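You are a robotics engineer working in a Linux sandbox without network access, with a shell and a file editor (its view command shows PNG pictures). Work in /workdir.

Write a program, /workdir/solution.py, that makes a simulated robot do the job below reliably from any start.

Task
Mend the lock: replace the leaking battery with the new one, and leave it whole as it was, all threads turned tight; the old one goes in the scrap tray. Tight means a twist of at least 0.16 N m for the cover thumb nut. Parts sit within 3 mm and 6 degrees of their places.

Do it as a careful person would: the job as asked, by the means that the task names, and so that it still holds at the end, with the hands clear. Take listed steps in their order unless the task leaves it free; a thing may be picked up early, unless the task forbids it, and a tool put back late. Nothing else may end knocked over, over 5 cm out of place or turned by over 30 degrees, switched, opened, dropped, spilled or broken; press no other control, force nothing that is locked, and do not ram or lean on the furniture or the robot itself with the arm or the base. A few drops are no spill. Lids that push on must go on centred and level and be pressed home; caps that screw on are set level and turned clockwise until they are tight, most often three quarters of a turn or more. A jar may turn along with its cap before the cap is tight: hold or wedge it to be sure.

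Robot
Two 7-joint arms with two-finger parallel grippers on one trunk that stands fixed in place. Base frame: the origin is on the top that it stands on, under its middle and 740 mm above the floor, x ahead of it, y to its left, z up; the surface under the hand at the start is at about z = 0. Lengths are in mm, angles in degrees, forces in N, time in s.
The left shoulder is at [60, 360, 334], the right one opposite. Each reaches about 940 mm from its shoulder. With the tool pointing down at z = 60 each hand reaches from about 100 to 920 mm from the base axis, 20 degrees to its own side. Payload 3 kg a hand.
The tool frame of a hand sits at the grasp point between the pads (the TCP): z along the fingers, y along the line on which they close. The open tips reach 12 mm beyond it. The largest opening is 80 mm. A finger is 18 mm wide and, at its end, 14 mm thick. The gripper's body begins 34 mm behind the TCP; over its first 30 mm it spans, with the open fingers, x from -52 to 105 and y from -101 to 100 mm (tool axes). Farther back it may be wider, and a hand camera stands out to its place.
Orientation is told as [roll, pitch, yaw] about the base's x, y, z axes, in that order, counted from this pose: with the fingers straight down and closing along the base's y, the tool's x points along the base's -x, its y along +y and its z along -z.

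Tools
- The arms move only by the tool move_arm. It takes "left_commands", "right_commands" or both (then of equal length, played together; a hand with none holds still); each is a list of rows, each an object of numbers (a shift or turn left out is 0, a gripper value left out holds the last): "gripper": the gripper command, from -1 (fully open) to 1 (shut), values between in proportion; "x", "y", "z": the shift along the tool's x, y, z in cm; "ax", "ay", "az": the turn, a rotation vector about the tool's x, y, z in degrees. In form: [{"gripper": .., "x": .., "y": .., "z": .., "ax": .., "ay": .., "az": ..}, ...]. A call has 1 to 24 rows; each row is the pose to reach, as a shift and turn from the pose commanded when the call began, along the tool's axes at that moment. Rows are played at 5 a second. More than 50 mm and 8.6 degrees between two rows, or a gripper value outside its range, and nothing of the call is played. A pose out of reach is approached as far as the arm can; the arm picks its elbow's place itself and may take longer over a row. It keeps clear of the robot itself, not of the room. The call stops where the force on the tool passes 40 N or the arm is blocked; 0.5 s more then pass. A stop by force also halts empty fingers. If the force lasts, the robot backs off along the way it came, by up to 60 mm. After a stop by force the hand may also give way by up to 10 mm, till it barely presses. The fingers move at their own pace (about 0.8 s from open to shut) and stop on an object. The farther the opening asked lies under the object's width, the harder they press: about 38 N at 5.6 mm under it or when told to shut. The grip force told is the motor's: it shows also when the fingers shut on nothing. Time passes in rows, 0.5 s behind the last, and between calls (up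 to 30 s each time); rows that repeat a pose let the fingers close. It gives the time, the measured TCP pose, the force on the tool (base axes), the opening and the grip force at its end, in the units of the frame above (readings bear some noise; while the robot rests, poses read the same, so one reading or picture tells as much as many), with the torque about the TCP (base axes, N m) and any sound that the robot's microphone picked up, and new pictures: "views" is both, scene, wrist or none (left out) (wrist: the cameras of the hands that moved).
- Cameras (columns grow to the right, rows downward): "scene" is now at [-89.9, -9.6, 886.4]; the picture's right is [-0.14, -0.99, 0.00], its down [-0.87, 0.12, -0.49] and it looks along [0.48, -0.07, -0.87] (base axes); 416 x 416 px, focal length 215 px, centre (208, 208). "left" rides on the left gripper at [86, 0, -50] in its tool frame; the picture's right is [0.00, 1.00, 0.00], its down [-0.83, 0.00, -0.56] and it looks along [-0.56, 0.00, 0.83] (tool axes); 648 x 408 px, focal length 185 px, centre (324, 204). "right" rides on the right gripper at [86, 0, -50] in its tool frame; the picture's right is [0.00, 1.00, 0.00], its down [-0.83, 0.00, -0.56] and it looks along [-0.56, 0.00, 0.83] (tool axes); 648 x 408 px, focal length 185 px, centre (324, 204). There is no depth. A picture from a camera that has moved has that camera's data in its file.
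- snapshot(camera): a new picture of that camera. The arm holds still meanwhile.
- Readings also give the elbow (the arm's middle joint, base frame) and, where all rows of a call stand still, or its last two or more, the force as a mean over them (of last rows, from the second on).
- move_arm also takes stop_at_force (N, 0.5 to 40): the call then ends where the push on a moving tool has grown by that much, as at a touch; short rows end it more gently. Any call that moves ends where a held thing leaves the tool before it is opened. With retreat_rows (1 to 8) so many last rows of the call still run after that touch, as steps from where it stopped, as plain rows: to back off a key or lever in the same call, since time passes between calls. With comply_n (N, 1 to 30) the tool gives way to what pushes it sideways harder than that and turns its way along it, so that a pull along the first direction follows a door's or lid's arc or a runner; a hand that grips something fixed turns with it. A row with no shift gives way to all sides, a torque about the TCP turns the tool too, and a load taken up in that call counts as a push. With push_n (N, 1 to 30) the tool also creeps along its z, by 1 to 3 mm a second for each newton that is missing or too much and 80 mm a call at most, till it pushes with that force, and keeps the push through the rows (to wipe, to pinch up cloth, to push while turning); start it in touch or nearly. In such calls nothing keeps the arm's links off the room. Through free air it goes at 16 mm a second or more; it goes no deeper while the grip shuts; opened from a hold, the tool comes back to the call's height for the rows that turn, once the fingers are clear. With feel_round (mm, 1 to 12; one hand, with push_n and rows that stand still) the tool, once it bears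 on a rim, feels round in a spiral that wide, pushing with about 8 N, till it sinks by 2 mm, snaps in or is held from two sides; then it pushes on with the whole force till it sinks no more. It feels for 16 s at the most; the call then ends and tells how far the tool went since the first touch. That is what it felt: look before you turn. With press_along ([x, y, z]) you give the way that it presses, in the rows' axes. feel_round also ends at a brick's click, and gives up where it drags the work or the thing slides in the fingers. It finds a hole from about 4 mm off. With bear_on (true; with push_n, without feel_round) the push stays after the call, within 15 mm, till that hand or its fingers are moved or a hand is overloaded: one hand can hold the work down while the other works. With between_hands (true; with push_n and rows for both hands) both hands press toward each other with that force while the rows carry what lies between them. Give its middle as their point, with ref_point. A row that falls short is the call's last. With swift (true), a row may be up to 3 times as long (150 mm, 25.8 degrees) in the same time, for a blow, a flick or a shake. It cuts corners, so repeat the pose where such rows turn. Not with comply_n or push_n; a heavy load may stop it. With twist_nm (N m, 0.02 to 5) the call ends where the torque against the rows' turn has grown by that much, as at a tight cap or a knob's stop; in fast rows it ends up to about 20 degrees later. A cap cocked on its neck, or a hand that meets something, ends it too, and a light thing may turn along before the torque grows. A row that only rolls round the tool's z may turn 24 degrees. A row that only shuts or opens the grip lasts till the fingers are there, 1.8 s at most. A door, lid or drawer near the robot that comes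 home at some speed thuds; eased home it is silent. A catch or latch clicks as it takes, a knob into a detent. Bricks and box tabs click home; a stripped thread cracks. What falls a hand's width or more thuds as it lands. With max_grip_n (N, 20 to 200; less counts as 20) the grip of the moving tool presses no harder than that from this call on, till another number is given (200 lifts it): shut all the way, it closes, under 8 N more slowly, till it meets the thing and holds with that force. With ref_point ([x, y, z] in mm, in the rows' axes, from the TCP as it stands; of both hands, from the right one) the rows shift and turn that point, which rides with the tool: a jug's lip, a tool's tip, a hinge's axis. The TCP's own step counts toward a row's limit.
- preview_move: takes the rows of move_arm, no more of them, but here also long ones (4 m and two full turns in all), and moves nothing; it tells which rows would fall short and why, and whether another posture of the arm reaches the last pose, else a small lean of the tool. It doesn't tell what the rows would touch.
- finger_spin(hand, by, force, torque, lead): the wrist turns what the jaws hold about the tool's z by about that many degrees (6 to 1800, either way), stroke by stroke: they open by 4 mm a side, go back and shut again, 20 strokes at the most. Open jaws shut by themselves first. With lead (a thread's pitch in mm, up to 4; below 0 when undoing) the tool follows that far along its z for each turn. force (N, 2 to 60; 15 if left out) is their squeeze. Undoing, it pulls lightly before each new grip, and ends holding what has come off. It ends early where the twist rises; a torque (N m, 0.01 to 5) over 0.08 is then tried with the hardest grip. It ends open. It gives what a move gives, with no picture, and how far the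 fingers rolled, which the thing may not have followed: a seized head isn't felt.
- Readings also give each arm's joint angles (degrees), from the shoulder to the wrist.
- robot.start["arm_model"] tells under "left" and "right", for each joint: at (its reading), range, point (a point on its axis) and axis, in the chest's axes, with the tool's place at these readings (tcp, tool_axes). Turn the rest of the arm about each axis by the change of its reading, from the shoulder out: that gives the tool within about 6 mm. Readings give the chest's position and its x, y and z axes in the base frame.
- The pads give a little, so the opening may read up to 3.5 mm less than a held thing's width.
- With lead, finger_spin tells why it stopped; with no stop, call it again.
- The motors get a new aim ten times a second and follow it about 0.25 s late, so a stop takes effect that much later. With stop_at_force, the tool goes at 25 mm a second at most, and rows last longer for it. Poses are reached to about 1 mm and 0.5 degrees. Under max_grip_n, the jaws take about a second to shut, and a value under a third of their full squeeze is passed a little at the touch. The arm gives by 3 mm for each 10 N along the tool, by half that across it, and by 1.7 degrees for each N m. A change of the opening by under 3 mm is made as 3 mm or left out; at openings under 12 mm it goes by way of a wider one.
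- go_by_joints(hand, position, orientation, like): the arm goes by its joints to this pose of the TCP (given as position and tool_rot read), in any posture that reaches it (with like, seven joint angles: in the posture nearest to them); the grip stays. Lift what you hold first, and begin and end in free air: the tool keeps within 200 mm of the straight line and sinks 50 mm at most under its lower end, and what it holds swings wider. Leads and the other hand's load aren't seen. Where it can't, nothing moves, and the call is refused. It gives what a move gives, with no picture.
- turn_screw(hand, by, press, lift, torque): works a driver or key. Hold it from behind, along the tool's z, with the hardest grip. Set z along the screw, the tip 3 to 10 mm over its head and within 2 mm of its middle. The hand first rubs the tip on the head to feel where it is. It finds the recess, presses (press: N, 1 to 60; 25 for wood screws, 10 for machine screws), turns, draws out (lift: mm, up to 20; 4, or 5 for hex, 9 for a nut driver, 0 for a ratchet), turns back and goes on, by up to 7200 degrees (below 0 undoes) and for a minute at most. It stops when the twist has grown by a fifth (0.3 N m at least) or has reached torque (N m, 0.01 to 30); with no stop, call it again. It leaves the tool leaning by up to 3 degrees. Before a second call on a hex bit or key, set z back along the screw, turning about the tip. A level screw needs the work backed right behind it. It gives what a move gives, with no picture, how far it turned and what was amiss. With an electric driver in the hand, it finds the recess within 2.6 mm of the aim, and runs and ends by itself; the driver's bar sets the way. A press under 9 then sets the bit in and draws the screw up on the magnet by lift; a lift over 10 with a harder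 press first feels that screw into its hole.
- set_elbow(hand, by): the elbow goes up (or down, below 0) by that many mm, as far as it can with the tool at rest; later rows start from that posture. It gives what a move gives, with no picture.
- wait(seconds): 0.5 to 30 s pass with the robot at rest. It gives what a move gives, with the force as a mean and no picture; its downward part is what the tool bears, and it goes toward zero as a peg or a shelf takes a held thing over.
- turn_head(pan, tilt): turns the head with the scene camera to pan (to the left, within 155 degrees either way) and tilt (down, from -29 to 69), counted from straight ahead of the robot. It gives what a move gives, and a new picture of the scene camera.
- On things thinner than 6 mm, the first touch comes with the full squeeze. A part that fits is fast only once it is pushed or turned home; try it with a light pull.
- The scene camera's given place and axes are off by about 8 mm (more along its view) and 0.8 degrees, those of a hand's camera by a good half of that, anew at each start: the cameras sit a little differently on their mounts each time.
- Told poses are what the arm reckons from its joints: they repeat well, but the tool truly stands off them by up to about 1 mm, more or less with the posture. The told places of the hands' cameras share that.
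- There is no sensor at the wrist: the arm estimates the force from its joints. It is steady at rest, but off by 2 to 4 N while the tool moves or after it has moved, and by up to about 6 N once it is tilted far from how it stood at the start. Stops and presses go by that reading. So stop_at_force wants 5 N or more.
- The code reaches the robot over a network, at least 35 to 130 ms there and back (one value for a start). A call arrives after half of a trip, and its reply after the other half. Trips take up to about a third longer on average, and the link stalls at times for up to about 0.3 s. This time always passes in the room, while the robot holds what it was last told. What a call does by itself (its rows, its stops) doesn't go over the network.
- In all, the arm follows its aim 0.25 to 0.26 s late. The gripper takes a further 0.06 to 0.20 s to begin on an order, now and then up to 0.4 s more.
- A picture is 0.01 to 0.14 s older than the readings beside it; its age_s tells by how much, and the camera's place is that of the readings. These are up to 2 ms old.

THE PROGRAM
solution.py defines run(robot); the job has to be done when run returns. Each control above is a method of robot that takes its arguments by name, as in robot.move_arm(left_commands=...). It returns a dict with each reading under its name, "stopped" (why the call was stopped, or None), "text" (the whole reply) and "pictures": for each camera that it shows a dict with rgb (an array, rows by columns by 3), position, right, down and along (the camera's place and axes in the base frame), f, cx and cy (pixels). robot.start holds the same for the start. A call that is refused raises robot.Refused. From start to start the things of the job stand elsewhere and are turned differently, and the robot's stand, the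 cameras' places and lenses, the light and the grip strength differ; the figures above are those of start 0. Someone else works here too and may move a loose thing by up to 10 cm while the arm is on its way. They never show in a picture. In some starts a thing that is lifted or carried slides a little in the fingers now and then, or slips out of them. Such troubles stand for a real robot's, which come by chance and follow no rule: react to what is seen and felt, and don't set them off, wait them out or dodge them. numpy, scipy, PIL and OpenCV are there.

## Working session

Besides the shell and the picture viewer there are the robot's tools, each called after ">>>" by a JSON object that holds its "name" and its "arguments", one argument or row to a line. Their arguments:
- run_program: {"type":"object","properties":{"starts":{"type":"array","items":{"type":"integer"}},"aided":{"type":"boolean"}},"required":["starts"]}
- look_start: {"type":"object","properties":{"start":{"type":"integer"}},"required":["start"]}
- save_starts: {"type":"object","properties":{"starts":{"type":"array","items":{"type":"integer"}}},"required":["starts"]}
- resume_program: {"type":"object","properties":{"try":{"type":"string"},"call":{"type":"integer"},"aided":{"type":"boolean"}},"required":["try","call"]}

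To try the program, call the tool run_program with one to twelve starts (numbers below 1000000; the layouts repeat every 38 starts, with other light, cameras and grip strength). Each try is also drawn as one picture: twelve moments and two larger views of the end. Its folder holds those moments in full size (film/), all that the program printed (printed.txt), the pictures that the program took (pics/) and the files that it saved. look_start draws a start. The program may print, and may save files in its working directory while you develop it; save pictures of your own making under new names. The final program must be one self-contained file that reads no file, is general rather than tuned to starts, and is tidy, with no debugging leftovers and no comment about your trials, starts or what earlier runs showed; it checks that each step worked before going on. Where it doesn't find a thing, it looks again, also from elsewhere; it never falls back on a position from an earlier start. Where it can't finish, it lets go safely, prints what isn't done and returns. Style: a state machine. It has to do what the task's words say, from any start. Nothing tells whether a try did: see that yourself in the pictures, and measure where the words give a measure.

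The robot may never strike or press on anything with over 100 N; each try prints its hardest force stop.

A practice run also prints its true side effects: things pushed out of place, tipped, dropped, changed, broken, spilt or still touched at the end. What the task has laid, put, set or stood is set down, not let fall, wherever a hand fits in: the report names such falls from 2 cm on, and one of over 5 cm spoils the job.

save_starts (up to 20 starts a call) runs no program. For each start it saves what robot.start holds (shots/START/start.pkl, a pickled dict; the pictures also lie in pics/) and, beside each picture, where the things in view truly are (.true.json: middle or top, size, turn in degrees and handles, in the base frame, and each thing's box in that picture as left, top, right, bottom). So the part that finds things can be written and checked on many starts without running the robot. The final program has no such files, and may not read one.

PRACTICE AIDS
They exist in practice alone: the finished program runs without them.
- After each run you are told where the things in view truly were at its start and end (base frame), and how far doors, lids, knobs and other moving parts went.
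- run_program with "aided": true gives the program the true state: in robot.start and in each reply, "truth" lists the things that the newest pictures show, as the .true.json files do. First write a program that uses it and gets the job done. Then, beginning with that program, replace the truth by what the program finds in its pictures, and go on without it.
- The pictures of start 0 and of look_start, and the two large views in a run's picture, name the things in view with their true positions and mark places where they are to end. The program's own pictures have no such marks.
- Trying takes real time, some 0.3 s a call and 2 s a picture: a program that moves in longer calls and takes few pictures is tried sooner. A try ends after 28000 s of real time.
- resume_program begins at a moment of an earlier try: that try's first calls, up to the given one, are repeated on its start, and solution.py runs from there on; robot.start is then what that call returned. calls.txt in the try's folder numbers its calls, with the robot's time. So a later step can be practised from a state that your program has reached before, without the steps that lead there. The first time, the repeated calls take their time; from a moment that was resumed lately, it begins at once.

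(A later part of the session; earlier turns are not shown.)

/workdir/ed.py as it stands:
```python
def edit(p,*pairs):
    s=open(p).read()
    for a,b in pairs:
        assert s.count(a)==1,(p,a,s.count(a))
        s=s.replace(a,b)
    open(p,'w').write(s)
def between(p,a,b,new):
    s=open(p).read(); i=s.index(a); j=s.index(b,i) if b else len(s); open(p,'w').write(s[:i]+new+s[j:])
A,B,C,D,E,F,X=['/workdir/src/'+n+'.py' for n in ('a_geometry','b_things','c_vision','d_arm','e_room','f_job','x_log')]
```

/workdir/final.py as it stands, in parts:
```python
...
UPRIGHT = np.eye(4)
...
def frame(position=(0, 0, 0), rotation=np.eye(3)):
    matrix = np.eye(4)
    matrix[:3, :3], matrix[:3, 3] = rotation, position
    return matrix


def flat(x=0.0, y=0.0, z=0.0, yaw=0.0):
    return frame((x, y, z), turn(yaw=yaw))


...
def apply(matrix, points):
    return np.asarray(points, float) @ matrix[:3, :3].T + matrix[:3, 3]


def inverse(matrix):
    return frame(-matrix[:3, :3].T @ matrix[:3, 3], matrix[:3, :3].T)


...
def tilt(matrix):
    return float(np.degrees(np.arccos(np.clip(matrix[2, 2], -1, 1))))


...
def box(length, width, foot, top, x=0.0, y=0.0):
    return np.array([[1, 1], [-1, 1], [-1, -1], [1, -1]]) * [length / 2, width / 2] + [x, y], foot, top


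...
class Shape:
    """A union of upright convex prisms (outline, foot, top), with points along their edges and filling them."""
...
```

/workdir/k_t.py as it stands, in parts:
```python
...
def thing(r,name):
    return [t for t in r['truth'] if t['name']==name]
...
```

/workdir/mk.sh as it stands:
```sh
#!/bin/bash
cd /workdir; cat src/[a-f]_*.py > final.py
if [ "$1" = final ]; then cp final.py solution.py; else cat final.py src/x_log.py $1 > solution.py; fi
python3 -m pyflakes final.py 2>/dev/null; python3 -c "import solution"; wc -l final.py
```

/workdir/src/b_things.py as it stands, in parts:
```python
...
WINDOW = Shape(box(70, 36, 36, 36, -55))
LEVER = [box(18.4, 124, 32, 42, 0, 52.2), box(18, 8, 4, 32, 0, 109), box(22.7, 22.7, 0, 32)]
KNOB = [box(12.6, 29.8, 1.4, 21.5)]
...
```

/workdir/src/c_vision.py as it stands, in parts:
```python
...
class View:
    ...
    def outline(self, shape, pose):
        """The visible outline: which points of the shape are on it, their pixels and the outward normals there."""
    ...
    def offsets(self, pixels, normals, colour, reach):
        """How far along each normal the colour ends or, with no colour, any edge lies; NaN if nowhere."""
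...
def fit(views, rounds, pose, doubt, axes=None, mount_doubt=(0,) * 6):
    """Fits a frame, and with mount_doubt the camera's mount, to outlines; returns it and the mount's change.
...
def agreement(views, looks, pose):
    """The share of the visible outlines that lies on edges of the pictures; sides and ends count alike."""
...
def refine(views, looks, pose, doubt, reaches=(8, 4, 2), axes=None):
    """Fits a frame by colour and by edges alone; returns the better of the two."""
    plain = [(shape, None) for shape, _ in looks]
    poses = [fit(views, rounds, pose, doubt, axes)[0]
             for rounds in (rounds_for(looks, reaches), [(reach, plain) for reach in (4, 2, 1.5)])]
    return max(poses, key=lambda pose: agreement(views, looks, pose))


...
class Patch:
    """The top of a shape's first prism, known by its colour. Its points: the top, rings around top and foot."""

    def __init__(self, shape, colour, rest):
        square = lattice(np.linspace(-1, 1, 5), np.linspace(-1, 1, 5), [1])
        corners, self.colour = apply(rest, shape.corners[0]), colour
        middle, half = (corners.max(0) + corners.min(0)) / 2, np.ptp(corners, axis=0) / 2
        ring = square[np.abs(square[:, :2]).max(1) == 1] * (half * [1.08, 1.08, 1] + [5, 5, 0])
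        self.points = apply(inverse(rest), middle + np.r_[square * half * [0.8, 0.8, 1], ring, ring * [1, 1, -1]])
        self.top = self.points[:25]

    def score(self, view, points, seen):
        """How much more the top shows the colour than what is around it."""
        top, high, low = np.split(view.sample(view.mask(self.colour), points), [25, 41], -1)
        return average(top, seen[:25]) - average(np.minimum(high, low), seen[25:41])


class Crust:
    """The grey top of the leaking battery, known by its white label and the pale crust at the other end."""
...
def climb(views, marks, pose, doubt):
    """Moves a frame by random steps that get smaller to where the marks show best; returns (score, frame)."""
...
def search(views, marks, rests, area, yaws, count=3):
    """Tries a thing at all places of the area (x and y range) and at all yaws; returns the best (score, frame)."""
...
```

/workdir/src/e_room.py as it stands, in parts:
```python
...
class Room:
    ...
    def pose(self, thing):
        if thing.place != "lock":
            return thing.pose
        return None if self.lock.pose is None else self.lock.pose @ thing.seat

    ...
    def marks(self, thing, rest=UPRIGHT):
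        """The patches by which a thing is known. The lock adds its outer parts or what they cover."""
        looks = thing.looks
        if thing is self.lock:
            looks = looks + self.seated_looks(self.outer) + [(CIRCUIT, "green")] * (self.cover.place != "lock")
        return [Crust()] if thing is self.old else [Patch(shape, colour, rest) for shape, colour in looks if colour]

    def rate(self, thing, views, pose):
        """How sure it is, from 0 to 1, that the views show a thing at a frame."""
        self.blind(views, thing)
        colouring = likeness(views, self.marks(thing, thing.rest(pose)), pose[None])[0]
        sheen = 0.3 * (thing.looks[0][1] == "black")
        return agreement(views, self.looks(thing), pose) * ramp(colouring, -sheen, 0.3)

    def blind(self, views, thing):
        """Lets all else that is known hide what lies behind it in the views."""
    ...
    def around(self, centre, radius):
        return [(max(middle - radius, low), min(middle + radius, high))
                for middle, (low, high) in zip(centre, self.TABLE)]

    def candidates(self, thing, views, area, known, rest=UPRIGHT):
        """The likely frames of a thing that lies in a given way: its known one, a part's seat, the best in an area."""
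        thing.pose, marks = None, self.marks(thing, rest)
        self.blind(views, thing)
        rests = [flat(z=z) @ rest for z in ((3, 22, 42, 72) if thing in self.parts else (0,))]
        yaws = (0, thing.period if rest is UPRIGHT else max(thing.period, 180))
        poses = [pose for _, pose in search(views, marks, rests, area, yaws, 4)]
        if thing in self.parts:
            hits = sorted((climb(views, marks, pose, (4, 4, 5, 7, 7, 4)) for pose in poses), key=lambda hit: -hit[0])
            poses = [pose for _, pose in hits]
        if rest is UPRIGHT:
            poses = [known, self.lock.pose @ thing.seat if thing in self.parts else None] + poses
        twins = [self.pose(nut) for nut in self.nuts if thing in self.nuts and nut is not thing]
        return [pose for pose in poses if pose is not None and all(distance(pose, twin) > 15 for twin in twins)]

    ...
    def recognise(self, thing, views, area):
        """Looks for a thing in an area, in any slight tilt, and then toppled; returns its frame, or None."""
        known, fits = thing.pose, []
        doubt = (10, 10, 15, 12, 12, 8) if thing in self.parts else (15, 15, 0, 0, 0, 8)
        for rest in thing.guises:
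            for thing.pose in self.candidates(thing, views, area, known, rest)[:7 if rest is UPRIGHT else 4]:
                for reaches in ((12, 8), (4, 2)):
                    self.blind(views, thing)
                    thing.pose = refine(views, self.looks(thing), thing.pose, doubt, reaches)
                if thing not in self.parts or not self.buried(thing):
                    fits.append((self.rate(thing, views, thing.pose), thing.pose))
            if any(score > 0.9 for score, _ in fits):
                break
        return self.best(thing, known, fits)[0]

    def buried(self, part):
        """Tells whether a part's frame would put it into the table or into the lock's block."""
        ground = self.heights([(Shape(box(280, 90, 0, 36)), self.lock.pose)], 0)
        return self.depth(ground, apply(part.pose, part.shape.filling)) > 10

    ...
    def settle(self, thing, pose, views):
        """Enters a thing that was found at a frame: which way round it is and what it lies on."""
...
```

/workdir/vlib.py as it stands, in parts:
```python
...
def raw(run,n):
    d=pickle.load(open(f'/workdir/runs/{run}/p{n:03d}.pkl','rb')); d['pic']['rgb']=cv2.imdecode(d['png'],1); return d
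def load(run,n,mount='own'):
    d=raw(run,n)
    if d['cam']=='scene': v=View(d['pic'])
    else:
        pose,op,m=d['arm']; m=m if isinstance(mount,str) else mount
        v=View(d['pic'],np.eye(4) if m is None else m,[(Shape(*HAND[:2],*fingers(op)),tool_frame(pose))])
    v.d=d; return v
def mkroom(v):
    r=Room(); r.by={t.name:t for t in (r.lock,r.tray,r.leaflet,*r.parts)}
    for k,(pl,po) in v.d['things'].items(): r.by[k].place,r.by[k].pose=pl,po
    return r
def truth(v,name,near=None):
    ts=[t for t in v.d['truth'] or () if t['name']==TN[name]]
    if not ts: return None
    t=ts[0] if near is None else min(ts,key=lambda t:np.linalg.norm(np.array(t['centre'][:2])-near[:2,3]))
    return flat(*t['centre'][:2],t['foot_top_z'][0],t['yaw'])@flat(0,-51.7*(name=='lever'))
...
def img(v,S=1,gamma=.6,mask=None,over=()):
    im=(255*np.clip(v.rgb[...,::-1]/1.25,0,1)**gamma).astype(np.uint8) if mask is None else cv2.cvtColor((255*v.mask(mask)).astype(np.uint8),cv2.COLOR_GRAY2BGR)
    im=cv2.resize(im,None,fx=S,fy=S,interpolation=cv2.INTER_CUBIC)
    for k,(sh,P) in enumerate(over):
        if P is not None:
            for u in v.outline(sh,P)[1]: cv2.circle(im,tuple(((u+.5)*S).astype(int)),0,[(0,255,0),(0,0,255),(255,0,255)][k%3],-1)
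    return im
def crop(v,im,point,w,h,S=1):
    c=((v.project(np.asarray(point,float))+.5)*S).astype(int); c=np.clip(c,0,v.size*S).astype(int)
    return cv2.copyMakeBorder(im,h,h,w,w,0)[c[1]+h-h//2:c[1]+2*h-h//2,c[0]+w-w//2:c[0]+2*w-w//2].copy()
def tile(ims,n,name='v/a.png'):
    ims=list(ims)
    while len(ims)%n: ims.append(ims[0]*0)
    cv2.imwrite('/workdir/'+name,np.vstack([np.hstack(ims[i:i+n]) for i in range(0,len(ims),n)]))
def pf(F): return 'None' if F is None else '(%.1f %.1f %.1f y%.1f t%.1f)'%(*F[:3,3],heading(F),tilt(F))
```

View /workdir/v/a.png

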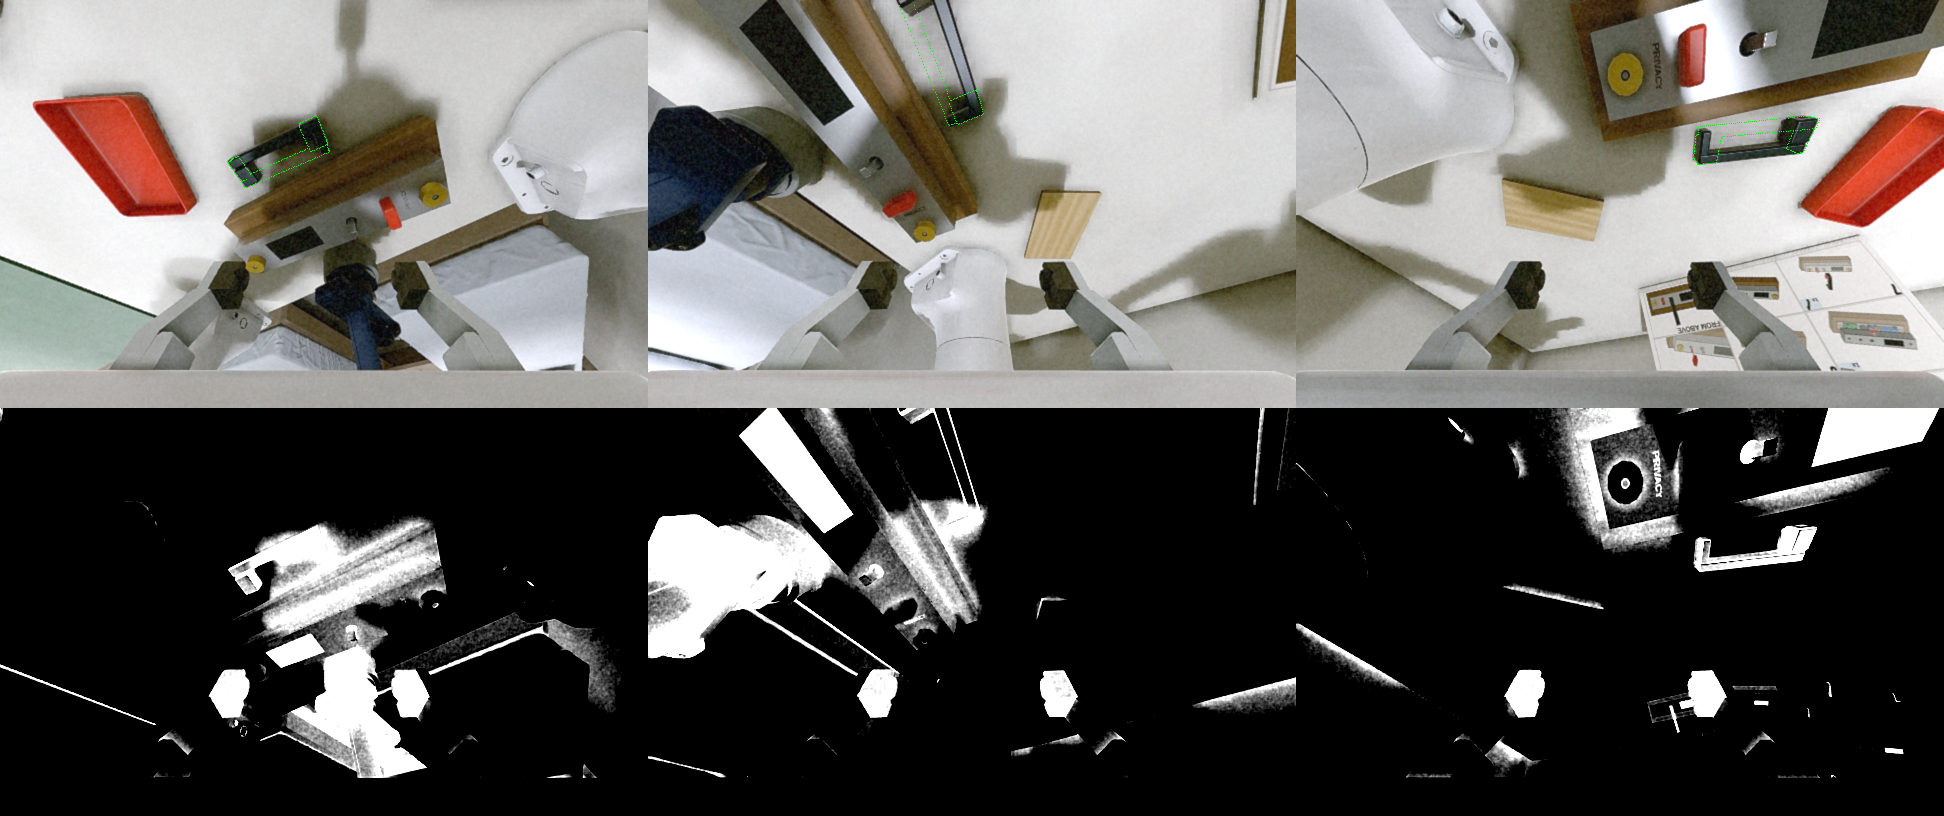

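```bash
cd /workdir && cat > q4.py <<'E'
from vlib import *
vs=[load('021_start24',n) for n in (25,26,27)]; r=mkroom(vs[0]); th=r.by['lever']; known=th.pose
th.pose=None; r.blind(vs,th); best=[]
rest=th.guises[1]
P0=P=flat(238,-48,0,166)@frame(-apply(rest,[0,52,21])*[1,1,0])@rest
P=refine(vs,th.looks,P,(10,10,15,12,12,8),(12,8))
P1=P=refine(vs,th.looks,P,(10,10,15,12,12,8),(4,2))
P2=P0
for k in range(3): P2=fit(vs,[(q,[(th.shape,None)]) for q in (8,6,4,2,1.5)],P2,(10,10,0,0,0,8))[0]
for P in (P0,P1,P2): print(pf(P),[agreement([v],th.looks,P) for v in vs])
tile([crop(v,img(v,4,over=[(th.shape,P1),(th.shape,P2)]),[238,-48,8],600,600,4) for v in vs],3)
E
python3 q4.py
```

```text
(230.2 7.5 11.3 y166.0 t90.0) [np.float64(0.45532051001888846), np.float64(0.4048331600227773), np.float64(0.3312711952117726)]
(227.6 8.3 12.7 y-6.1 t96.8) [np.float64(0.36463491739071), np.float64(0.44518067721332916), np.float64(0.49622822260461585)]
(227.8 8.5 11.3 y165.9 t90.0) [np.float64(0.5809632852902261), np.float64(0.6187733456755344), np.float64(0.4196190537353881)]
```

View /workdir/v/a.png

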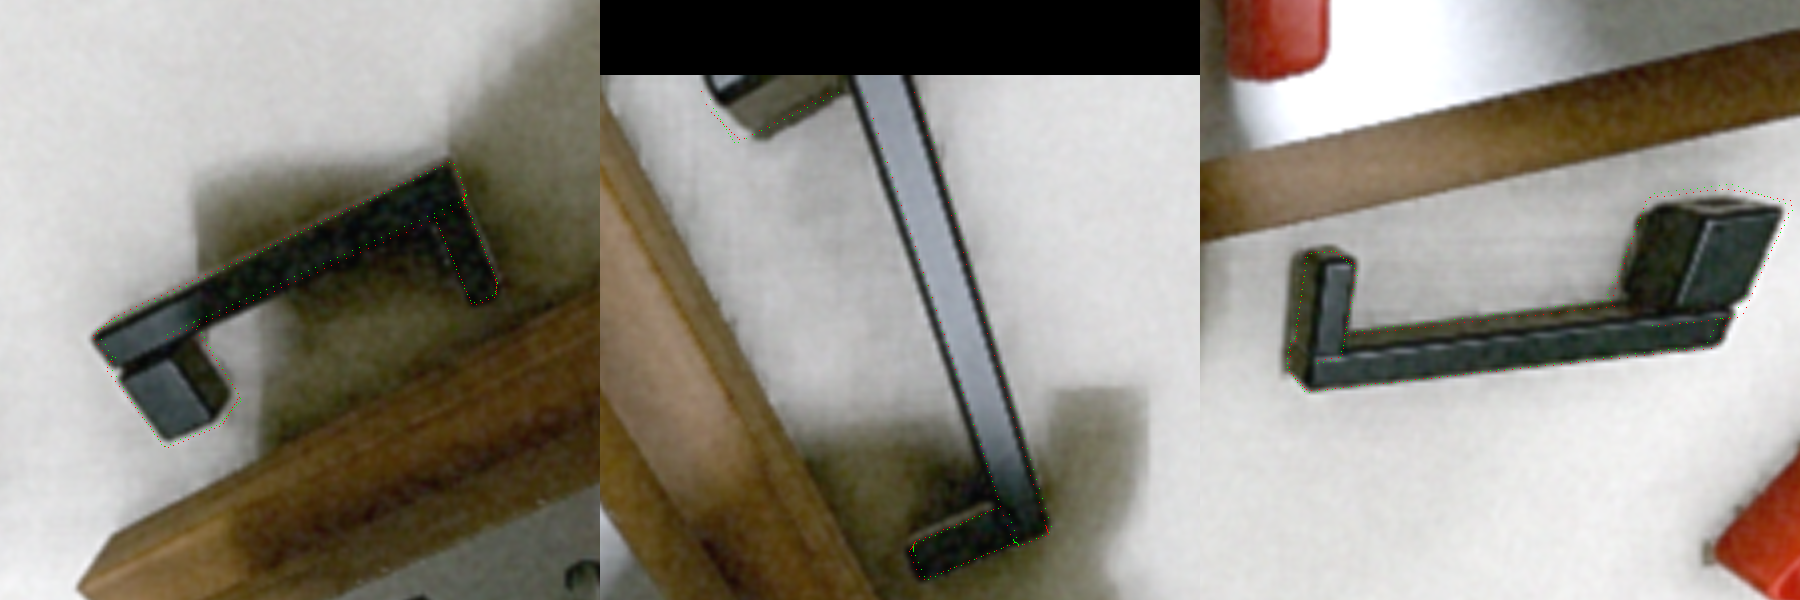

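```bash
cd /workdir && grep -h -E "lever|calib" runs/021_start{13,14,22,7}/log.txt | cut -c1-110 | head -50; cat > q5.py <<'E'
from vlib import *
def lever(p): return Shape(box(p[0],p[2]-p[1],p[3],p[4],0,(p[1]+p[2])/2),box(p[5],p[7]-p[6],p[8],p[3],0,(p[6]+p[7])/2),box(p[9],p[9],p[10],p[3]))
p=np.array([18.4,-9.8,114.2,32,42,18,105,113,4,22.7,0.])
sets=[]
vs=[load('021_start24',n) for n in (25,26,27,28,29,30)]; r=mkroom(vs[0]); th=r.by['lever']; th.pose=None; r.blind(vs,th)
rest=th.guises[1]; sets.append([vs,flat(227.8,8.5,0,165.9)@rest,(5,5,2,2,2,4)])
for run in ('021_start13','021_start14','021_start22','021_start7','021_start19'):
    k=0
    for f in sorted(glob.glob(f'runs/{run}/p*.pkl')):
        n=int(f[-7:-4]); d=raw(run,n)
        if d['part']=='lever' and d['cam']=='left' and d['things']['lever'][0] in('lock','table') and d['arm'][2] is not None:
            v=load(run,n); r=mkroom(v); th=r.by['lever']; T=truth(v,'lever'); r.blind([v],th)
            sets.append([[v],r.pose(th),(3,3,0,0,0,3)])
print(len(sets))
def cost(p):
    sh=lever(p); tot=[]
    for vs,P,_ in sets:
        c=[]
        for v in vs:
            rim,px,nm=v.outline(sh,P); o=v.offsets(px,nm,None,3); w=np.where(np.abs(sh.tangents[rim,1])>.7,1,2)
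            c.append((np.where(np.isfinite(o),np.exp(-o**2/1.5),0)*w).sum()/max(w.sum(),1))
        tot.append(np.sum(c)*(2 if len(vs)>1 else 1))
    return np.sum(tot)
for it in range(5):
    sh=lever(p)
    for s in sets: s[1]=fit(s[0],[(q,[(sh,None)]) for q in (3,2,1.5)],s[1],s[2])[0]
    for i in range(len(p)):
        ds=np.array([-2,-1,-.5,0,.5,1,2])*(1 if it<3 else .5); p[i]+=ds[np.argmax([cost(p+np.eye(len(p))[i]*d) for d in ds])]
    print(p.round(1),round(cost(p),2),[round(agreement(s[0],[(lever(p),None)],s[1]),2) for s in sets])
print(pf(sets[0][1]))
E
python3 q5.py
```

```text
  26.5 #18    calib p4 3 (177.9 -126.7 0.0 y-92.4 t0.0) ERR 0.7 -0.1 0.0 y-0.4 tilt 0 mount [ 2.6  2.  -8.7] 4
  81.8 #54    calib p10 3 (176.9 -126.6 0.0 y-92.4 t0.0) ERR 0.6 -1.1 0.0 y-0.4 tilt 0 mount [-3.8  2.   2.5] 
 181.2 #121 REACH lever l
 189.0 #125    refit p22 lever 0.83 moved (0.3 0.3 0.0 y-0.2 t0.0) ERR -0.4 -0.3 5.0 y-0.6 tilt 2
 189.0 #125 GRASP lever l
 194.4 #128 LIFT lever l
 196.0 #130 LAY lever l
 206.5 #136 RELEASE lever l
 209.1 #139    refit p25 lever 0.94 moved (0.6 0.9 0.0 y-0.3 t0.0) ERR 1.0 0.5 0.0 y0.1 tilt 0
 897.5 #550 REACH lever l
 901.3 #554    refit p86 lever 0.90 moved (-0.1 -0.5 0.0 y0.0 t0.0) ERR 0.9 0.0 0.0 y0.1 tilt 0
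 901.3 #554 GRASP lever l
 906.3 #557 LIFT lever l
 908.0 #559 SEAT lever l
 916.9 #565 FASTEN lever l
 919.2 #566 RELEASE lever l
 922.0 #569    refit p89 lever 0.86 moved (0.1 0.1 0.0 y-0.1 t0.0) ERR 0.2 0.0 -0.0 y-0.4 tilt 0
  26.6 #18    calib p4 3 (285.4 7.3 0.0 y-107.2 t0.0) ERR 0.6 0.6 0.0 y-0.2 tilt 0 mount [ 2.7 -4.5  5.4] 4.1s
  66.2 #44    calib p10 3 (285.3 8.0 0.0 y-107.7 t0.0) ERR -0.1 0.3 0.0 y-0.7 tilt 0 mount [ 0.2 -0.2 -3.9] 3.
 122.8 #77 REACH lever l
 127.4 #81    refit p18 lever 0.87 moved (0.3 0.4 0.0 y0.1 t0.0) ERR 0.8 0.3 -0.0 y-0.2 tilt 0
 127.4 #81 GRASP lever l
 133.0 #84 LIFT lever l
 134.8 #86 LAY lever l
 147.0 #93 RELEASE lever l
 150.2 #96    refit p21 lever 0.95 moved (0.0 0.9 0.0 y-0.1 t0.0) ERR 0.1 0.1 0.0 y-0.3 tilt 0
 928.9 #542 REACH lever l
 934.2 #548    refit p90 lever 0.93 moved (-0.1 0.2 0.0 y-0.1 t0.0) ERR -0.0 0.3 0.0 y-0.3 tilt 0
 934.2 #548 GRASP lever l
 939.5 #551 LIFT lever l
 941.4 #553 SEAT lever l
 952.9 #560 FASTEN lever l
 955.4 #561 RELEASE lever l
 958.0 #564    refit p93 lever 0.87 moved (0.1 0.4 0.0 y-0.2 t0.0) ERR 0.3 0.8 -0.0 y0.1 tilt 0
  27.1 #19    calib p4 3 (258.6 -2.0 0.0 y-111.7 t0.0) ERR -0.2 0.5 0.0 y0.3 tilt 0 mount [-2.6  2.5 -7.2] 3.7
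  65.6 #45    calib p10 3 (258.6 -3.1 0.0 y-112.4 t0.0) ERR 0.8 0.9 0.0 y-0.4 tilt 0 mount [ 2.8  1.7 -4.5] 4.
  26.4 #16    calib p4 3 (171.2 -107.9 0.0 y-100.7 t0.0) ERR 0.0 -0.8 0.0 y0.3 tilt 0 mount [-1.5 -1.3 -0.2] 5
  66.4 #41    calib p10 3 (171.7 -107.0 0.0 y-100.6 t0.0) ERR -0.9 -0.5 0.0 y0.4 tilt 0 mount [ 3.6  3.7 -3.8]
 145.4 #79 REACH lever l
 155.4 #86    refit p18 lever 0.78 moved (-0.3 0.0 0.0 y-0.1 t0.0) ERR -0.2 -0.9 0.0 y0.2 tilt 0
 155.4 #86 GRASP lever l
 161.2 #89 LIFT lever l
 163.2 #91 LAY lever l
 179.5 #100 RELEASE lever l
 182.2 #103    refit p21 lever 0.93 moved (-0.6 1.5 0.0 y0.3 t0.0) ERR -0.1 0.1 0.0 y0.3 tilt 0
1130.5 #597 REACH lever l
1139.1 #603    refit p76 lever 0.93 moved (-0.1 0.0 0.0 y-0.0 t0.0) ERR -0.2 0.1 0.0 y0.2 tilt 0
1139.1 #603 GRASP lever l
1144.5 #606 LIFT lever l
1148.1 #610 SEAT lever l
25
[ 18.4  -9.8 114.2  30.   42.   17.5 105.  113.5   3.   20.7   1. ] 26.44 [np.float64(0.83), np.float64(0.85), np.float64(0.71), np.float64(0.99), np.float64(0.96), np.float64(0.86), np.float64(0.9), np.float64(0.94), np.float64(0.67), np.float64(0.96), np.float64(0.94), np.float64(0.83), np.float64(0.91), np.float64(0.86), np.float64(0.93), np.float64(0.96), np.float64(0.97), np.float64(0.77), np.float64(0.85), np.float64(0.91), np.float64(0.86), np.float64(0.89), np.float64(0.8), np.float64(0.54), np.float64(0.87)]
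[ 18.4  -9.8 114.7  29.5  42.   16.5 105.  113.5   3.   21.2   1.5] 27.34 [np.float64(0.86), np.float64(0.83), np.float64(0.71), np.float64(0.97), np.float64(0.91), np.float64(0.85), np.float64(0.88), np.float64(0.92), np.float64(0.68), np.float64(0.95), np.float64(0.96), np.float64(0.78), np.float64(0.91), np.float64(0.86), np.float64(0.91), np.float64(0.95), np.float64(0.97), np.float64(0.82), np.float64(0.87), np.float64(0.88), np.float64(0.86), np.float64(0.89), np.float64(0.85), np.float64(0.54), np.float64(0.85)]
[ 18.4  -9.8 114.7  29.5  42.   16.5 105.  113.5   2.5  21.2   1.5] 27.47 [np.float64(0.87), np.float64(0.91), np.float64(0.7), np.float64(0.97), np.float64(0.94), np.float64(0.85), np.float64(0.92), np.float64(0.9), np.float64(0.69), np.float64(0.95), np.float64(0.95), np.float64(0.78), np.float64(0.91), np.float64(0.86), np.float64(0.94), np.float64(0.95), np.float64(0.97), np.float64(0.77), np.float64(0.87), np.float64(0.87), np.float64(0.86), np.float64(0.88), np.float64(0.87), np.float64(0.53), np.float64(0.85)]
[ 18.6  -9.8 114.7  29.8  42.   17.5 105.2 113.8   2.2  21.2   1.5] 27.83 [np.float64(0.87), np.float64(0.96), np.float64(0.7), np.float64(0.99), np.float64(0.99), np.float64(0.86), np.float64(0.96), np.float64(0.94), np.float64(0.58), np.float64(0.98), np.float64(0.98), np.float64(0.5), np.float64(0.92), np.float64(0.9), np.float64(0.88), np.float64(0.97), np.float64(0.99), np.float64(0.69), np.float64(0.92), np.float64(0.9), np.float64(0.73), np.float64(0.9), np.float64(0.9), np.float64(0.52), np.float64(0.87)]
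[ 18.6  -9.8 114.7  29.8  42.   17.8 105.2 113.8   2.2  21.4   1.8] 28.21 [np.float64(0.87), np.float64(0.96), np.float64(0.71), np.float64(1.0), np.float64(0.99), np.float64(0.86), np.float64(0.92), np.float64(0.96), np.float64(0.63), np.float64(0.98), np.float64(0.99), np.float64(0.62), np.float64(0.92), np.float64(0.94), np.float64(0.91), np.float64(0.98), np.float64(1.0), np.float64(0.66), np.float64(0.95), np.float64(0.92), np.float64(0.71), np.float64(0.92), np.float64(0.91), np.float64(0.51), np.float64(0.9)]
(228.0 9.1 10.9 y153.8 t88.9)
```

```bash
cd /workdir && cat > e1.py <<'E'
from ed import *
edit(B,('''LEVER = [box(18.4, 124, 32, 42, 0, 52.2), box(18, 8, 4, 32, 0, 109), box(22.7, 22.7, 0, 32)]''','''LEVER = [box(18.5, 124.4, 30, 42, 0, 52.4), box(18, 8.5, 2.2, 30, 0, 109.5), box(21.8, 21.8, 1.6, 30)]'''))
edit(C,('''"""The top of a shape's first prism, known by its colour. Its points: the top, rings around top and foot."""

    def __init__(self, shape, colour, rest):''','''"""The top of a prism as it rests, known by its colour. Its points: the top, rings around top and foot."""

    def __init__(self, corners, colour, rest):'''),('apply(rest, shape.corners[0]), colour','apply(rest, corners), colour'))
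edit(E,('''        return [Crust()] if thing is self.old else [Patch(shape, colour, rest) for shape, colour in looks if colour]
''','''        if thing is self.old:
            return [Crust()]
        return [Patch(corners, colour, rest) for shape, colour in looks if colour
                for corners in shape.corners[:1 if rest is UPRIGHT else 3]]
'''))
E
python3 e1.py; ./mk.sh; cat > q3.py <<'E'
from vlib import *
for ns in ((25,26,27),(28,29,30),(34,35,36),(43,44,45)):
  vs=[load('021_start24',n) for n in ns]; r=mkroom(vs[0]); th=r.by['lever']; known=th.pose
  area=r.around([200,-100],150 if ns[0]==25 else 320); th.pose=None; r.blind(vs,th)
  for rest in th.guises[:3]:
    m=r.marks(th,rest)
    for z in (3,42):
        t0=time.time(); h=search(vs,m,[flat(z=z)@rest],area,(0,360),4)
        print(ns[0],'t%.0f'%tilt(rest),z,'%.1fs'%(time.time()-t0),[('%.2f'%s,*apply(P,[0,52,36]).round().astype(int).tolist()[:2],'%.2f'%climb(vs,m,P,(4,4,5,7,7,4))[0]) for s,P in h])
E
python3 q3.py
```

```text
1593 final.py
25 t0 3 1.2s [('0.50', 230, -60, '0.71'), ('0.48', 80, -30, '0.72'), ('0.48', 235, -60, '0.66'), ('0.47', 85, -25, '0.73')]
25 t0 42 1.7s [('0.62', 145, -35, '0.65'), ('0.61', 145, -35, '0.58'), ('0.51', 120, -35, '0.68'), ('0.50', 60, -20, '0.72')]
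25 t90 3 0.9s [('0.51', 250, -60, '0.58'), ('0.41', 215, 15, '0.63'), ('0.38', 225, -50, '0.46'), ('0.34', 200, -60, '0.54')]
25 t90 42 1.2s [('0.43', 75, -5, '0.78'), ('0.37', 65, 5, '0.76'), ('0.37', 200, -35, '0.60'), ('0.36', 100, -5, '0.70')]
25 t90 3 0.8s [('0.44', 255, -50, '0.56'), ('0.41', 220, -55, '0.48'), ('0.34', 210, -10, '0.55'), ('0.34', 200, -60, '0.63')]
25 t90 42 1.3s [('0.42', 180, -35, '0.57'), ('0.37', 65, 5, '0.56'), ('0.36', 90, -15, '0.48'), ('0.36', 100, -15, '0.62')]
28 t0 3 1.4s [('0.50', 155, -135, '0.45'), ('0.50', 155, -135, '0.47'), ('0.43', 500, -165, '0.00'), ('0.42', 500, -160, '1.00')]
28 t0 42 2.0s [('0.55', 60, -20, '0.71'), ('0.55', 145, -40, '0.49'), ('0.53', 60, -20, '0.70'), ('0.52', 145, -40, '0.60')]
28 t90 3 1.0s [('0.46', 250, -55, '0.53'), ('0.35', 215, -60, '0.43'), ('0.32', 80, 15, '0.72'), ('0.27', 75, -45, '0.58')]
28 t90 42 1.5s [('0.37', 190, 0, '0.50'), ('0.35', 175, -20, '0.35'), ('0.34', 495, -175, '0.00'), ('0.32', 100, -40, '0.52')]
28 t90 3 1.0s [('0.41', 245, -65, '0.56'), ('0.30', 225, -50, '0.45'), ('0.29', 80, 15, '0.60'), ('0.28', 75, -10, '0.52')]
28 t90 42 1.6s [('0.43', 180, -15, '0.42'), ('0.36', 495, -165, '0.00'), ('0.32', 105, -30, '0.52'), ('0.31', 175, -135, '0.47')]
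34 t0 3 0.5s [('0.45', 260, -10, '0.74'), ('0.45', 260, -10, '0.78'), ('0.39', 260, 45, '0.52'), ('0.38', 260, 45, '0.55')]
34 t0 42 1.1s [('0.60', 60, 0, '0.79'), ('0.59', 60, 0, '0.78'), ('0.57', 65, 50, '0.80'), ('0.56', 65, 50, '0.79')]
34 t90 3 0.7s [('0.40', 260, -35, '0.86'), ('0.39', 70, -20, '0.53'), ('0.32', 205, -10, '0.64'), ('0.29', 245, 20, '0.50')]
34 t90 42 0.8s [('0.56', 105, 25, '0.84'), ('0.55', 85, 0, '0.85'), ('0.41', 270, 10, '0.62'), ('0.40', 190, 0, '0.71')]
34 t90 3 0.4s [('0.44', 260, -35, '0.88'), ('0.38', 65, -10, '0.90'), ('0.31', 215, -5, '0.82'), ('0.27', 270, -40, '0.52')]
34 t90 42 0.7s [('0.56', 95, 25, '0.70'), ('0.55', 85, 0, '0.88'), ('0.40', 60, -15, '0.86'), ('0.39', 210, 15, '0.61')]
43 t0 3 1.1s [('0.50', 255, -55, '0.56'), ('0.49', 255, -50, '0.57'), ('0.48', 85, 0, '0.59'), ('0.47', 85, 0, '0.57')]
43 t0 42 1.7s [('0.58', 145, -35, '0.70'), ('0.58', 145, -35, '0.72'), ('0.54', 60, 5, '0.77'), ('0.52', 60, 5, '0.78')]
43 t90 3 0.8s [('0.43', 255, -55, '0.49'), ('0.35', 210, 10, '0.52'), ('0.35', 60, 5, '0.61'), ('0.34', 230, -50, '0.41')]
43 t90 42 1.4s [('0.44', 100, -15, '0.74'), ('0.37', 100, 10, '0.68'), ('0.35', 100, -10, '0.62'), ('0.33', 180, 25, '0.28')]
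43 t90 3 0.9s [('0.40', 255, -50, '0.48'), ('0.35', 230, -50, '0.39'), ('0.35', 60, 5, '0.71'), ('0.32', 60, 15, '0.82')]
43 t90 42 1.5s [('0.47', 95, -5, '0.70'), ('0.43', 75, 0, '0.63'), ('0.35', 100, -10, '0.62'), ('0.35', 180, 5, '0.48')]
```

```bash
cd /workdir && cat > e1.py <<'E'
from ed import *
edit(E,('''        poses = [pose for _, pose in search(views, marks, rests, area, yaws, 4)]
        if thing in self.parts:
            hits = sorted((climb(views, marks, pose, (4, 4, 5, 7, 7, 4)) for pose in poses), key=lambda hit: -hit[0])
            poses = [pose for _, pose in hits]
''','''        hits = search(views, marks, rests, area, yaws, 4)
        if thing in self.parts:
            hits = [(score + 0.4 * (pose[2, 3] < rest[2, 3] + 10), *climb(views, marks, pose, (4, 4, 5, 7, 7, 4)))
                    for score, pose in hits if not self.buried(thing, pose, 24)]
        poses = [hit[-1] for hit in sorted(hits, key=lambda hit: -sum(hit[:-1]))]
'''),('not self.buried(thing):','not self.buried(thing, thing.pose, 10):'),
('''    def buried(self, part):
        """Tells whether a part's frame would put it into the table or into the lock's block."""''','''    def buried(self, part, pose, depth):
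        """Tells whether a frame would put a part that deep into the table or into the lock's block."""'''),
('apply(part.pose, part.shape.filling)) > 10','apply(pose, part.shape.filling)) > depth'),
('"""The likely frames of a thing that lies in a given way: its known one, a part\'s seat, the best in an area."""',
 '''"""The likely frames of a thing that lies in a given way.

        These are its known one, a part's seat, and the best in an area, where those on the table count more.
        """'''))
E
python3 e1.py; ./mk.sh; cat > q2.py <<'E'
from vlib import *
for ns in ((25,26,27),(28,29,30),(31,32,33),(34,35,36),(37,38,39),(40,41,42),(43,44,45)):
    vs=[load('021_start24',n) for n in ns]; r=mkroom(vs[0]); th=r.by['lever']; t0=time.time()
    P=r.recognise(th,vs,r.around([200,-100],150 if ns[0]==25 else 320))
    print(ns,pf(P),P is not None and r.rate(th,vs,P),'%.1fs'%(time.time()-t0))
    if P is None: continue
    r.settle(th,P,vs); print('  ',th.place,pf(th.pose),th.pose[:3,2].round(2), pf(P@inverse(th.rest(P))))
E
python3 q2.py; grep -H "recog" runs/01[5-9]*/log.txt runs/02*/log.txt | grep -v -E " lock |scrap|new batt" | awk '{print $1,$2,$5,$6,$7,$8,$9,$10,$11,$12,$13,$14,$15}' | cut -c6-120 | grep -v start24 | head -60
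```

```text
1597 final.py
(25, 26, 27) (228.0 9.0 10.4 y154.0 t88.2) 0.831602810811542 28.7s
   loose (228.3 8.9 10.9 y166.1 t90.0) [ 0.97 -0.24  0.  ] (228.3 8.9 -0.5 y166.1 t1.8)
(28, 29, 30) (228.0 9.2 10.2 y155.1 t88.3) 0.8404215687760923 40.4s
   loose (228.3 9.1 10.9 y166.2 t90.0) [ 0.97 -0.24  0.  ] (228.3 9.1 -0.6 y166.2 t1.7)
(31, 32, 33) (227.9 7.8 10.7 y-165.4 t86.8) 0.8587060474559358 48.3s
   loose (228.6 8.0 10.9 y166.1 t90.0) [ 0.97 -0.24  0.  ] (228.6 8.0 -0.1 y166.1 t3.7)
(34, 35, 36) (228.2 4.5 9.7 y-66.8 t90.9) 0.9824295526748105 19.4s
   loose (228.1 4.8 10.9 y166.3 t90.0) [ 0.97 -0.24  0.  ] (228.1 4.8 -1.2 y166.3 t1.4)
(37, 38, 39) (228.4 8.2 11.3 y-81.8 t90.2) 0.7064455572576035 43.8s
   loose (228.4 8.3 10.9 y166.4 t90.0) [ 0.97 -0.24  0.  ] (228.4 8.3 0.4 y166.4 t0.6)
(40, 41, 42) (228.4 8.3 11.2 y-154.6 t88.6) 0.7768072713247621 44.4s
   loose (228.7 8.4 10.9 y166.3 t90.0) [ 0.97 -0.24  0.  ] (228.7 8.4 0.3 y166.3 t1.7)
(43, 44, 45) (228.0 8.0 10.2 y-173.9 t86.7) 0.8561243518106172 31.6s
   loose (228.6 8.1 10.9 y166.2 t90.0) [ 0.97 -0.24  0.  ] (228.6 8.1 -0.7 y166.2 t3.5)
018_start14/log.txt: 516.4 p68 3 old battery None False 8.6s    
018_start14/log.txt: 535.5 p71 3 old battery None False 11.4s    
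018_start14/log.txt: 557.5 p74 3 old battery (315.5 89.8 37.5 y71.8 t6.5) 0.72 11.8s
018_start14/log.txt: 584.3 p77 3 old battery (317.1 78.6 27.5 y70.7 t3.3) 0.83 9.1s
018_start14/log.txt: 642.4 p81 3 old battery (423.9 202.5 7.1 y-15.3 t21.8) 0.7 7.8s
018_start14/log.txt: 661.1 p84 3 old battery (314.7 81.6 36.3 y72.4 t2.0) 0.74 7.7s
018_start14/log.txt: 679.5 p87 3 old battery (426.6 216.8 -7.1 y161.5 t25.0) 0.89 6.7s
018_start14/log.txt: 697.3 p90 3 old battery (321.6 105.5 40.5 y71.5 t2.3) 0.55 6.5s
018_start14/log.txt: 714.6 p93 3 old battery (249.5 -64.2 24.4 y71.6 t4.3) 0.73 8.5s
018_start14/log.txt: 734.1 p96 3 old battery (283.8 69.0 41.0 y69.5 t17.9) 0.52 7.1s
018_start14/log.txt: 752.0 p99 3 old battery (262.6 -55.5 37.1 y71.6 t19.0) 0.53 7.4s
018_start14/log.txt: 771.1 p102 3 old battery (290.2 -14.4 25.2 y72.1 t2.2) 0.69 7.2s
018_start14/log.txt: 824.4 p106 3 old battery (311.8 77.1 37.6 y64.7 t12.9) 0.58 7.3s
018_start14/log.txt: 896.0 p113 3 old battery None False 5.8s    
018_start14/log.txt: 912.2 p116 3 old battery (306.0 -354.6 -4.4 y47.4 t52.5) 0.88 10.9s
018_start14/log.txt: 934.2 p119 3 old battery (156.1 -436.8 79.6 y85.0 t6.4) 0.53 6.4s
018_start7/log.txt: 381.3 p28 3 cover (287.8 41.6 16.6 y-75.9 t17.4) 0.94 9.3s 
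018_start7/log.txt: 532.9 p51 3 old battery (230.7 56.2 88.1 y72.8 t9.2) 0.57 6.3s
018_start7/log.txt: 550.6 p54 3 old battery (170.6 -87.4 34.2 y71.8 t13.9) 0.59 6.7s
018_start7/log.txt: 568.6 p57 3 old battery (149.7 -179.5 30.8 y84.4 t10.1) 0.55 6.5s
018_start7/log.txt: 600.3 p61 3 old battery (160.6 -184.0 30.7 y85.5 t13.3) 0.71 8.2s
018_start7/log.txt: 635.2 p65 3 old battery (194.4 -34.0 27.0 y77.0 t1.8) 0.99 6.7s
018_start7/log.txt: 653.3 p68 3 old battery (184.0 -33.7 37.3 y78.4 t4.7) 0.52 6.5s
018_start7/log.txt: 680.0 p72 3 old battery (175.5 -79.3 38.8 y78.4 t17.9) 0.53 6.1s
018_start7/log.txt: 709.8 p76 3 old battery (163.4 -178.7 31.7 y84.2 t12.9) 0.53 6.3s
018_start7/log.txt: 741.6 p80 3 old battery None False 5.8s    
018_start7/log.txt: 758.0 p83 3 old battery (255.1 -386.5 5.9 y161.2 t3.1) 1.0 9.2s
018_start7/log.txt: 809.6 p89 3 old battery (259.2 -382.9 7.6 y163.7 t0.9) 0.98 4.5s
018_start7/log.txt: 856.9 p94 3 old battery (305.5 -211.2 0.8 y165.3 t4.4) 0.95 6.4s
019_start12/log.txt: 900.3 p72 3 thumb turn (141.0 25.0 0.1 y66.2 t2.5) 0.83 5.8s
019_start14/log.txt: 320.5 p27 3 near nut (498.7 303.1 0.3 y0.2 t4.4) 0.99 3.9s
019_start15/log.txt: 669.8 p72 3 cover (356.1 -89.9 0.1 y-87.1 t0.3) 0.81 10.9s 
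021_start14/log.txt: 545.1 p57 3 clamp (454.7 359.6 1.3 y-88.0 t18.6) 0.92 4.6s 
021_start14/log.txt: 593.4 p65 3 clamp (453.9 359.8 0.8 y-86.3 t13.8) 0.89 5.4s 
021_start19/log.txt: 693.6 p68 3 cover (393.1 395.5 0.2 y-80.1 t0.3) 0.95 9.2s 
021_start30/log.txt: 651.2 p70 3 near nut (529.9 450.4 0.2 y36.7 t3.9) 0.54 4.6s
021_start30/log.txt: 693.8 p77 3 near nut (529.7 451.2 0.1 y19.1 t8.0) 0.56 4.3s
021_start30/log.txt: 735.5 p84 3 near nut (529.6 450.7 0.4 y-2.9 t4.8) 0.54 4.5s
021_start30/log.txt: 788.7 p91 3 near nut (530.5 450.9 -0.2 y-95.9 t3.0) 0.58 3.7s
021_start30/log.txt: 834.6 p98 3 near nut (529.7 450.9 0.2 y-95.0 t4.5) 0.57 3.7s
021_start30/log.txt: 878.8 p105 3 near nut (529.8 450.8 0.2 y-96.1 t4.6) 0.55 3.3s
021_start30/log.txt: 923.5 p112 3 near nut (529.5 450.6 0.4 y-95.8 t4.0) 0.57 3.3s
021_start30/log.txt: 964.9 p119 3 near nut (529.8 451.1 0.3 y-95.0 t5.4) 0.58 3.8s
021_start9/log.txt: 876.3 p76 3 thumb turn (451.1 398.1 -2.6 y22.3 t6.4) 0.71 3.9s
021_start9/log.txt: 924.9 p84 3 thumb turn (444.1 394.7 -2.9 y24.2 t13.6) 0.64 4.8s
021_start9/log.txt:1002.8 #616 3 thumb turn (546.7 309.1 -3.3 y41.9 t31.8) 0.75 5.3s 
021_start9/log.txt:1071.2 #663 3 thumb turn (555.0 323.5 0.7 y25.0 t50.7) 0.75 4.8s 
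021_start9/log.txt:1122.6 #696 3 thumb turn (554.3 322.4 5.3 y9.0 t87.4) 0.95 5.9s 
021_start9/log.txt:1172.7 #727 3 thumb turn (554.5 322.3 5.5 y64.7 t88.7) 0.97 5.9s 
021_start9/log.txt:1224.2 #759 3 thumb turn (554.6 322.3 5.4 y86.8 t88.2) 0.98 4.3s 
021_start9/log.txt:1291.6 #798 3 thumb turn (554.6 322.1 5.3 y88.0 t88.0) 0.97 5.1s 
025_start7/log.txt: 725.7 p8 3 thumb turn (255.8 -244.2 0.1 y177.4 t3.6) 0.91 5.4s
```

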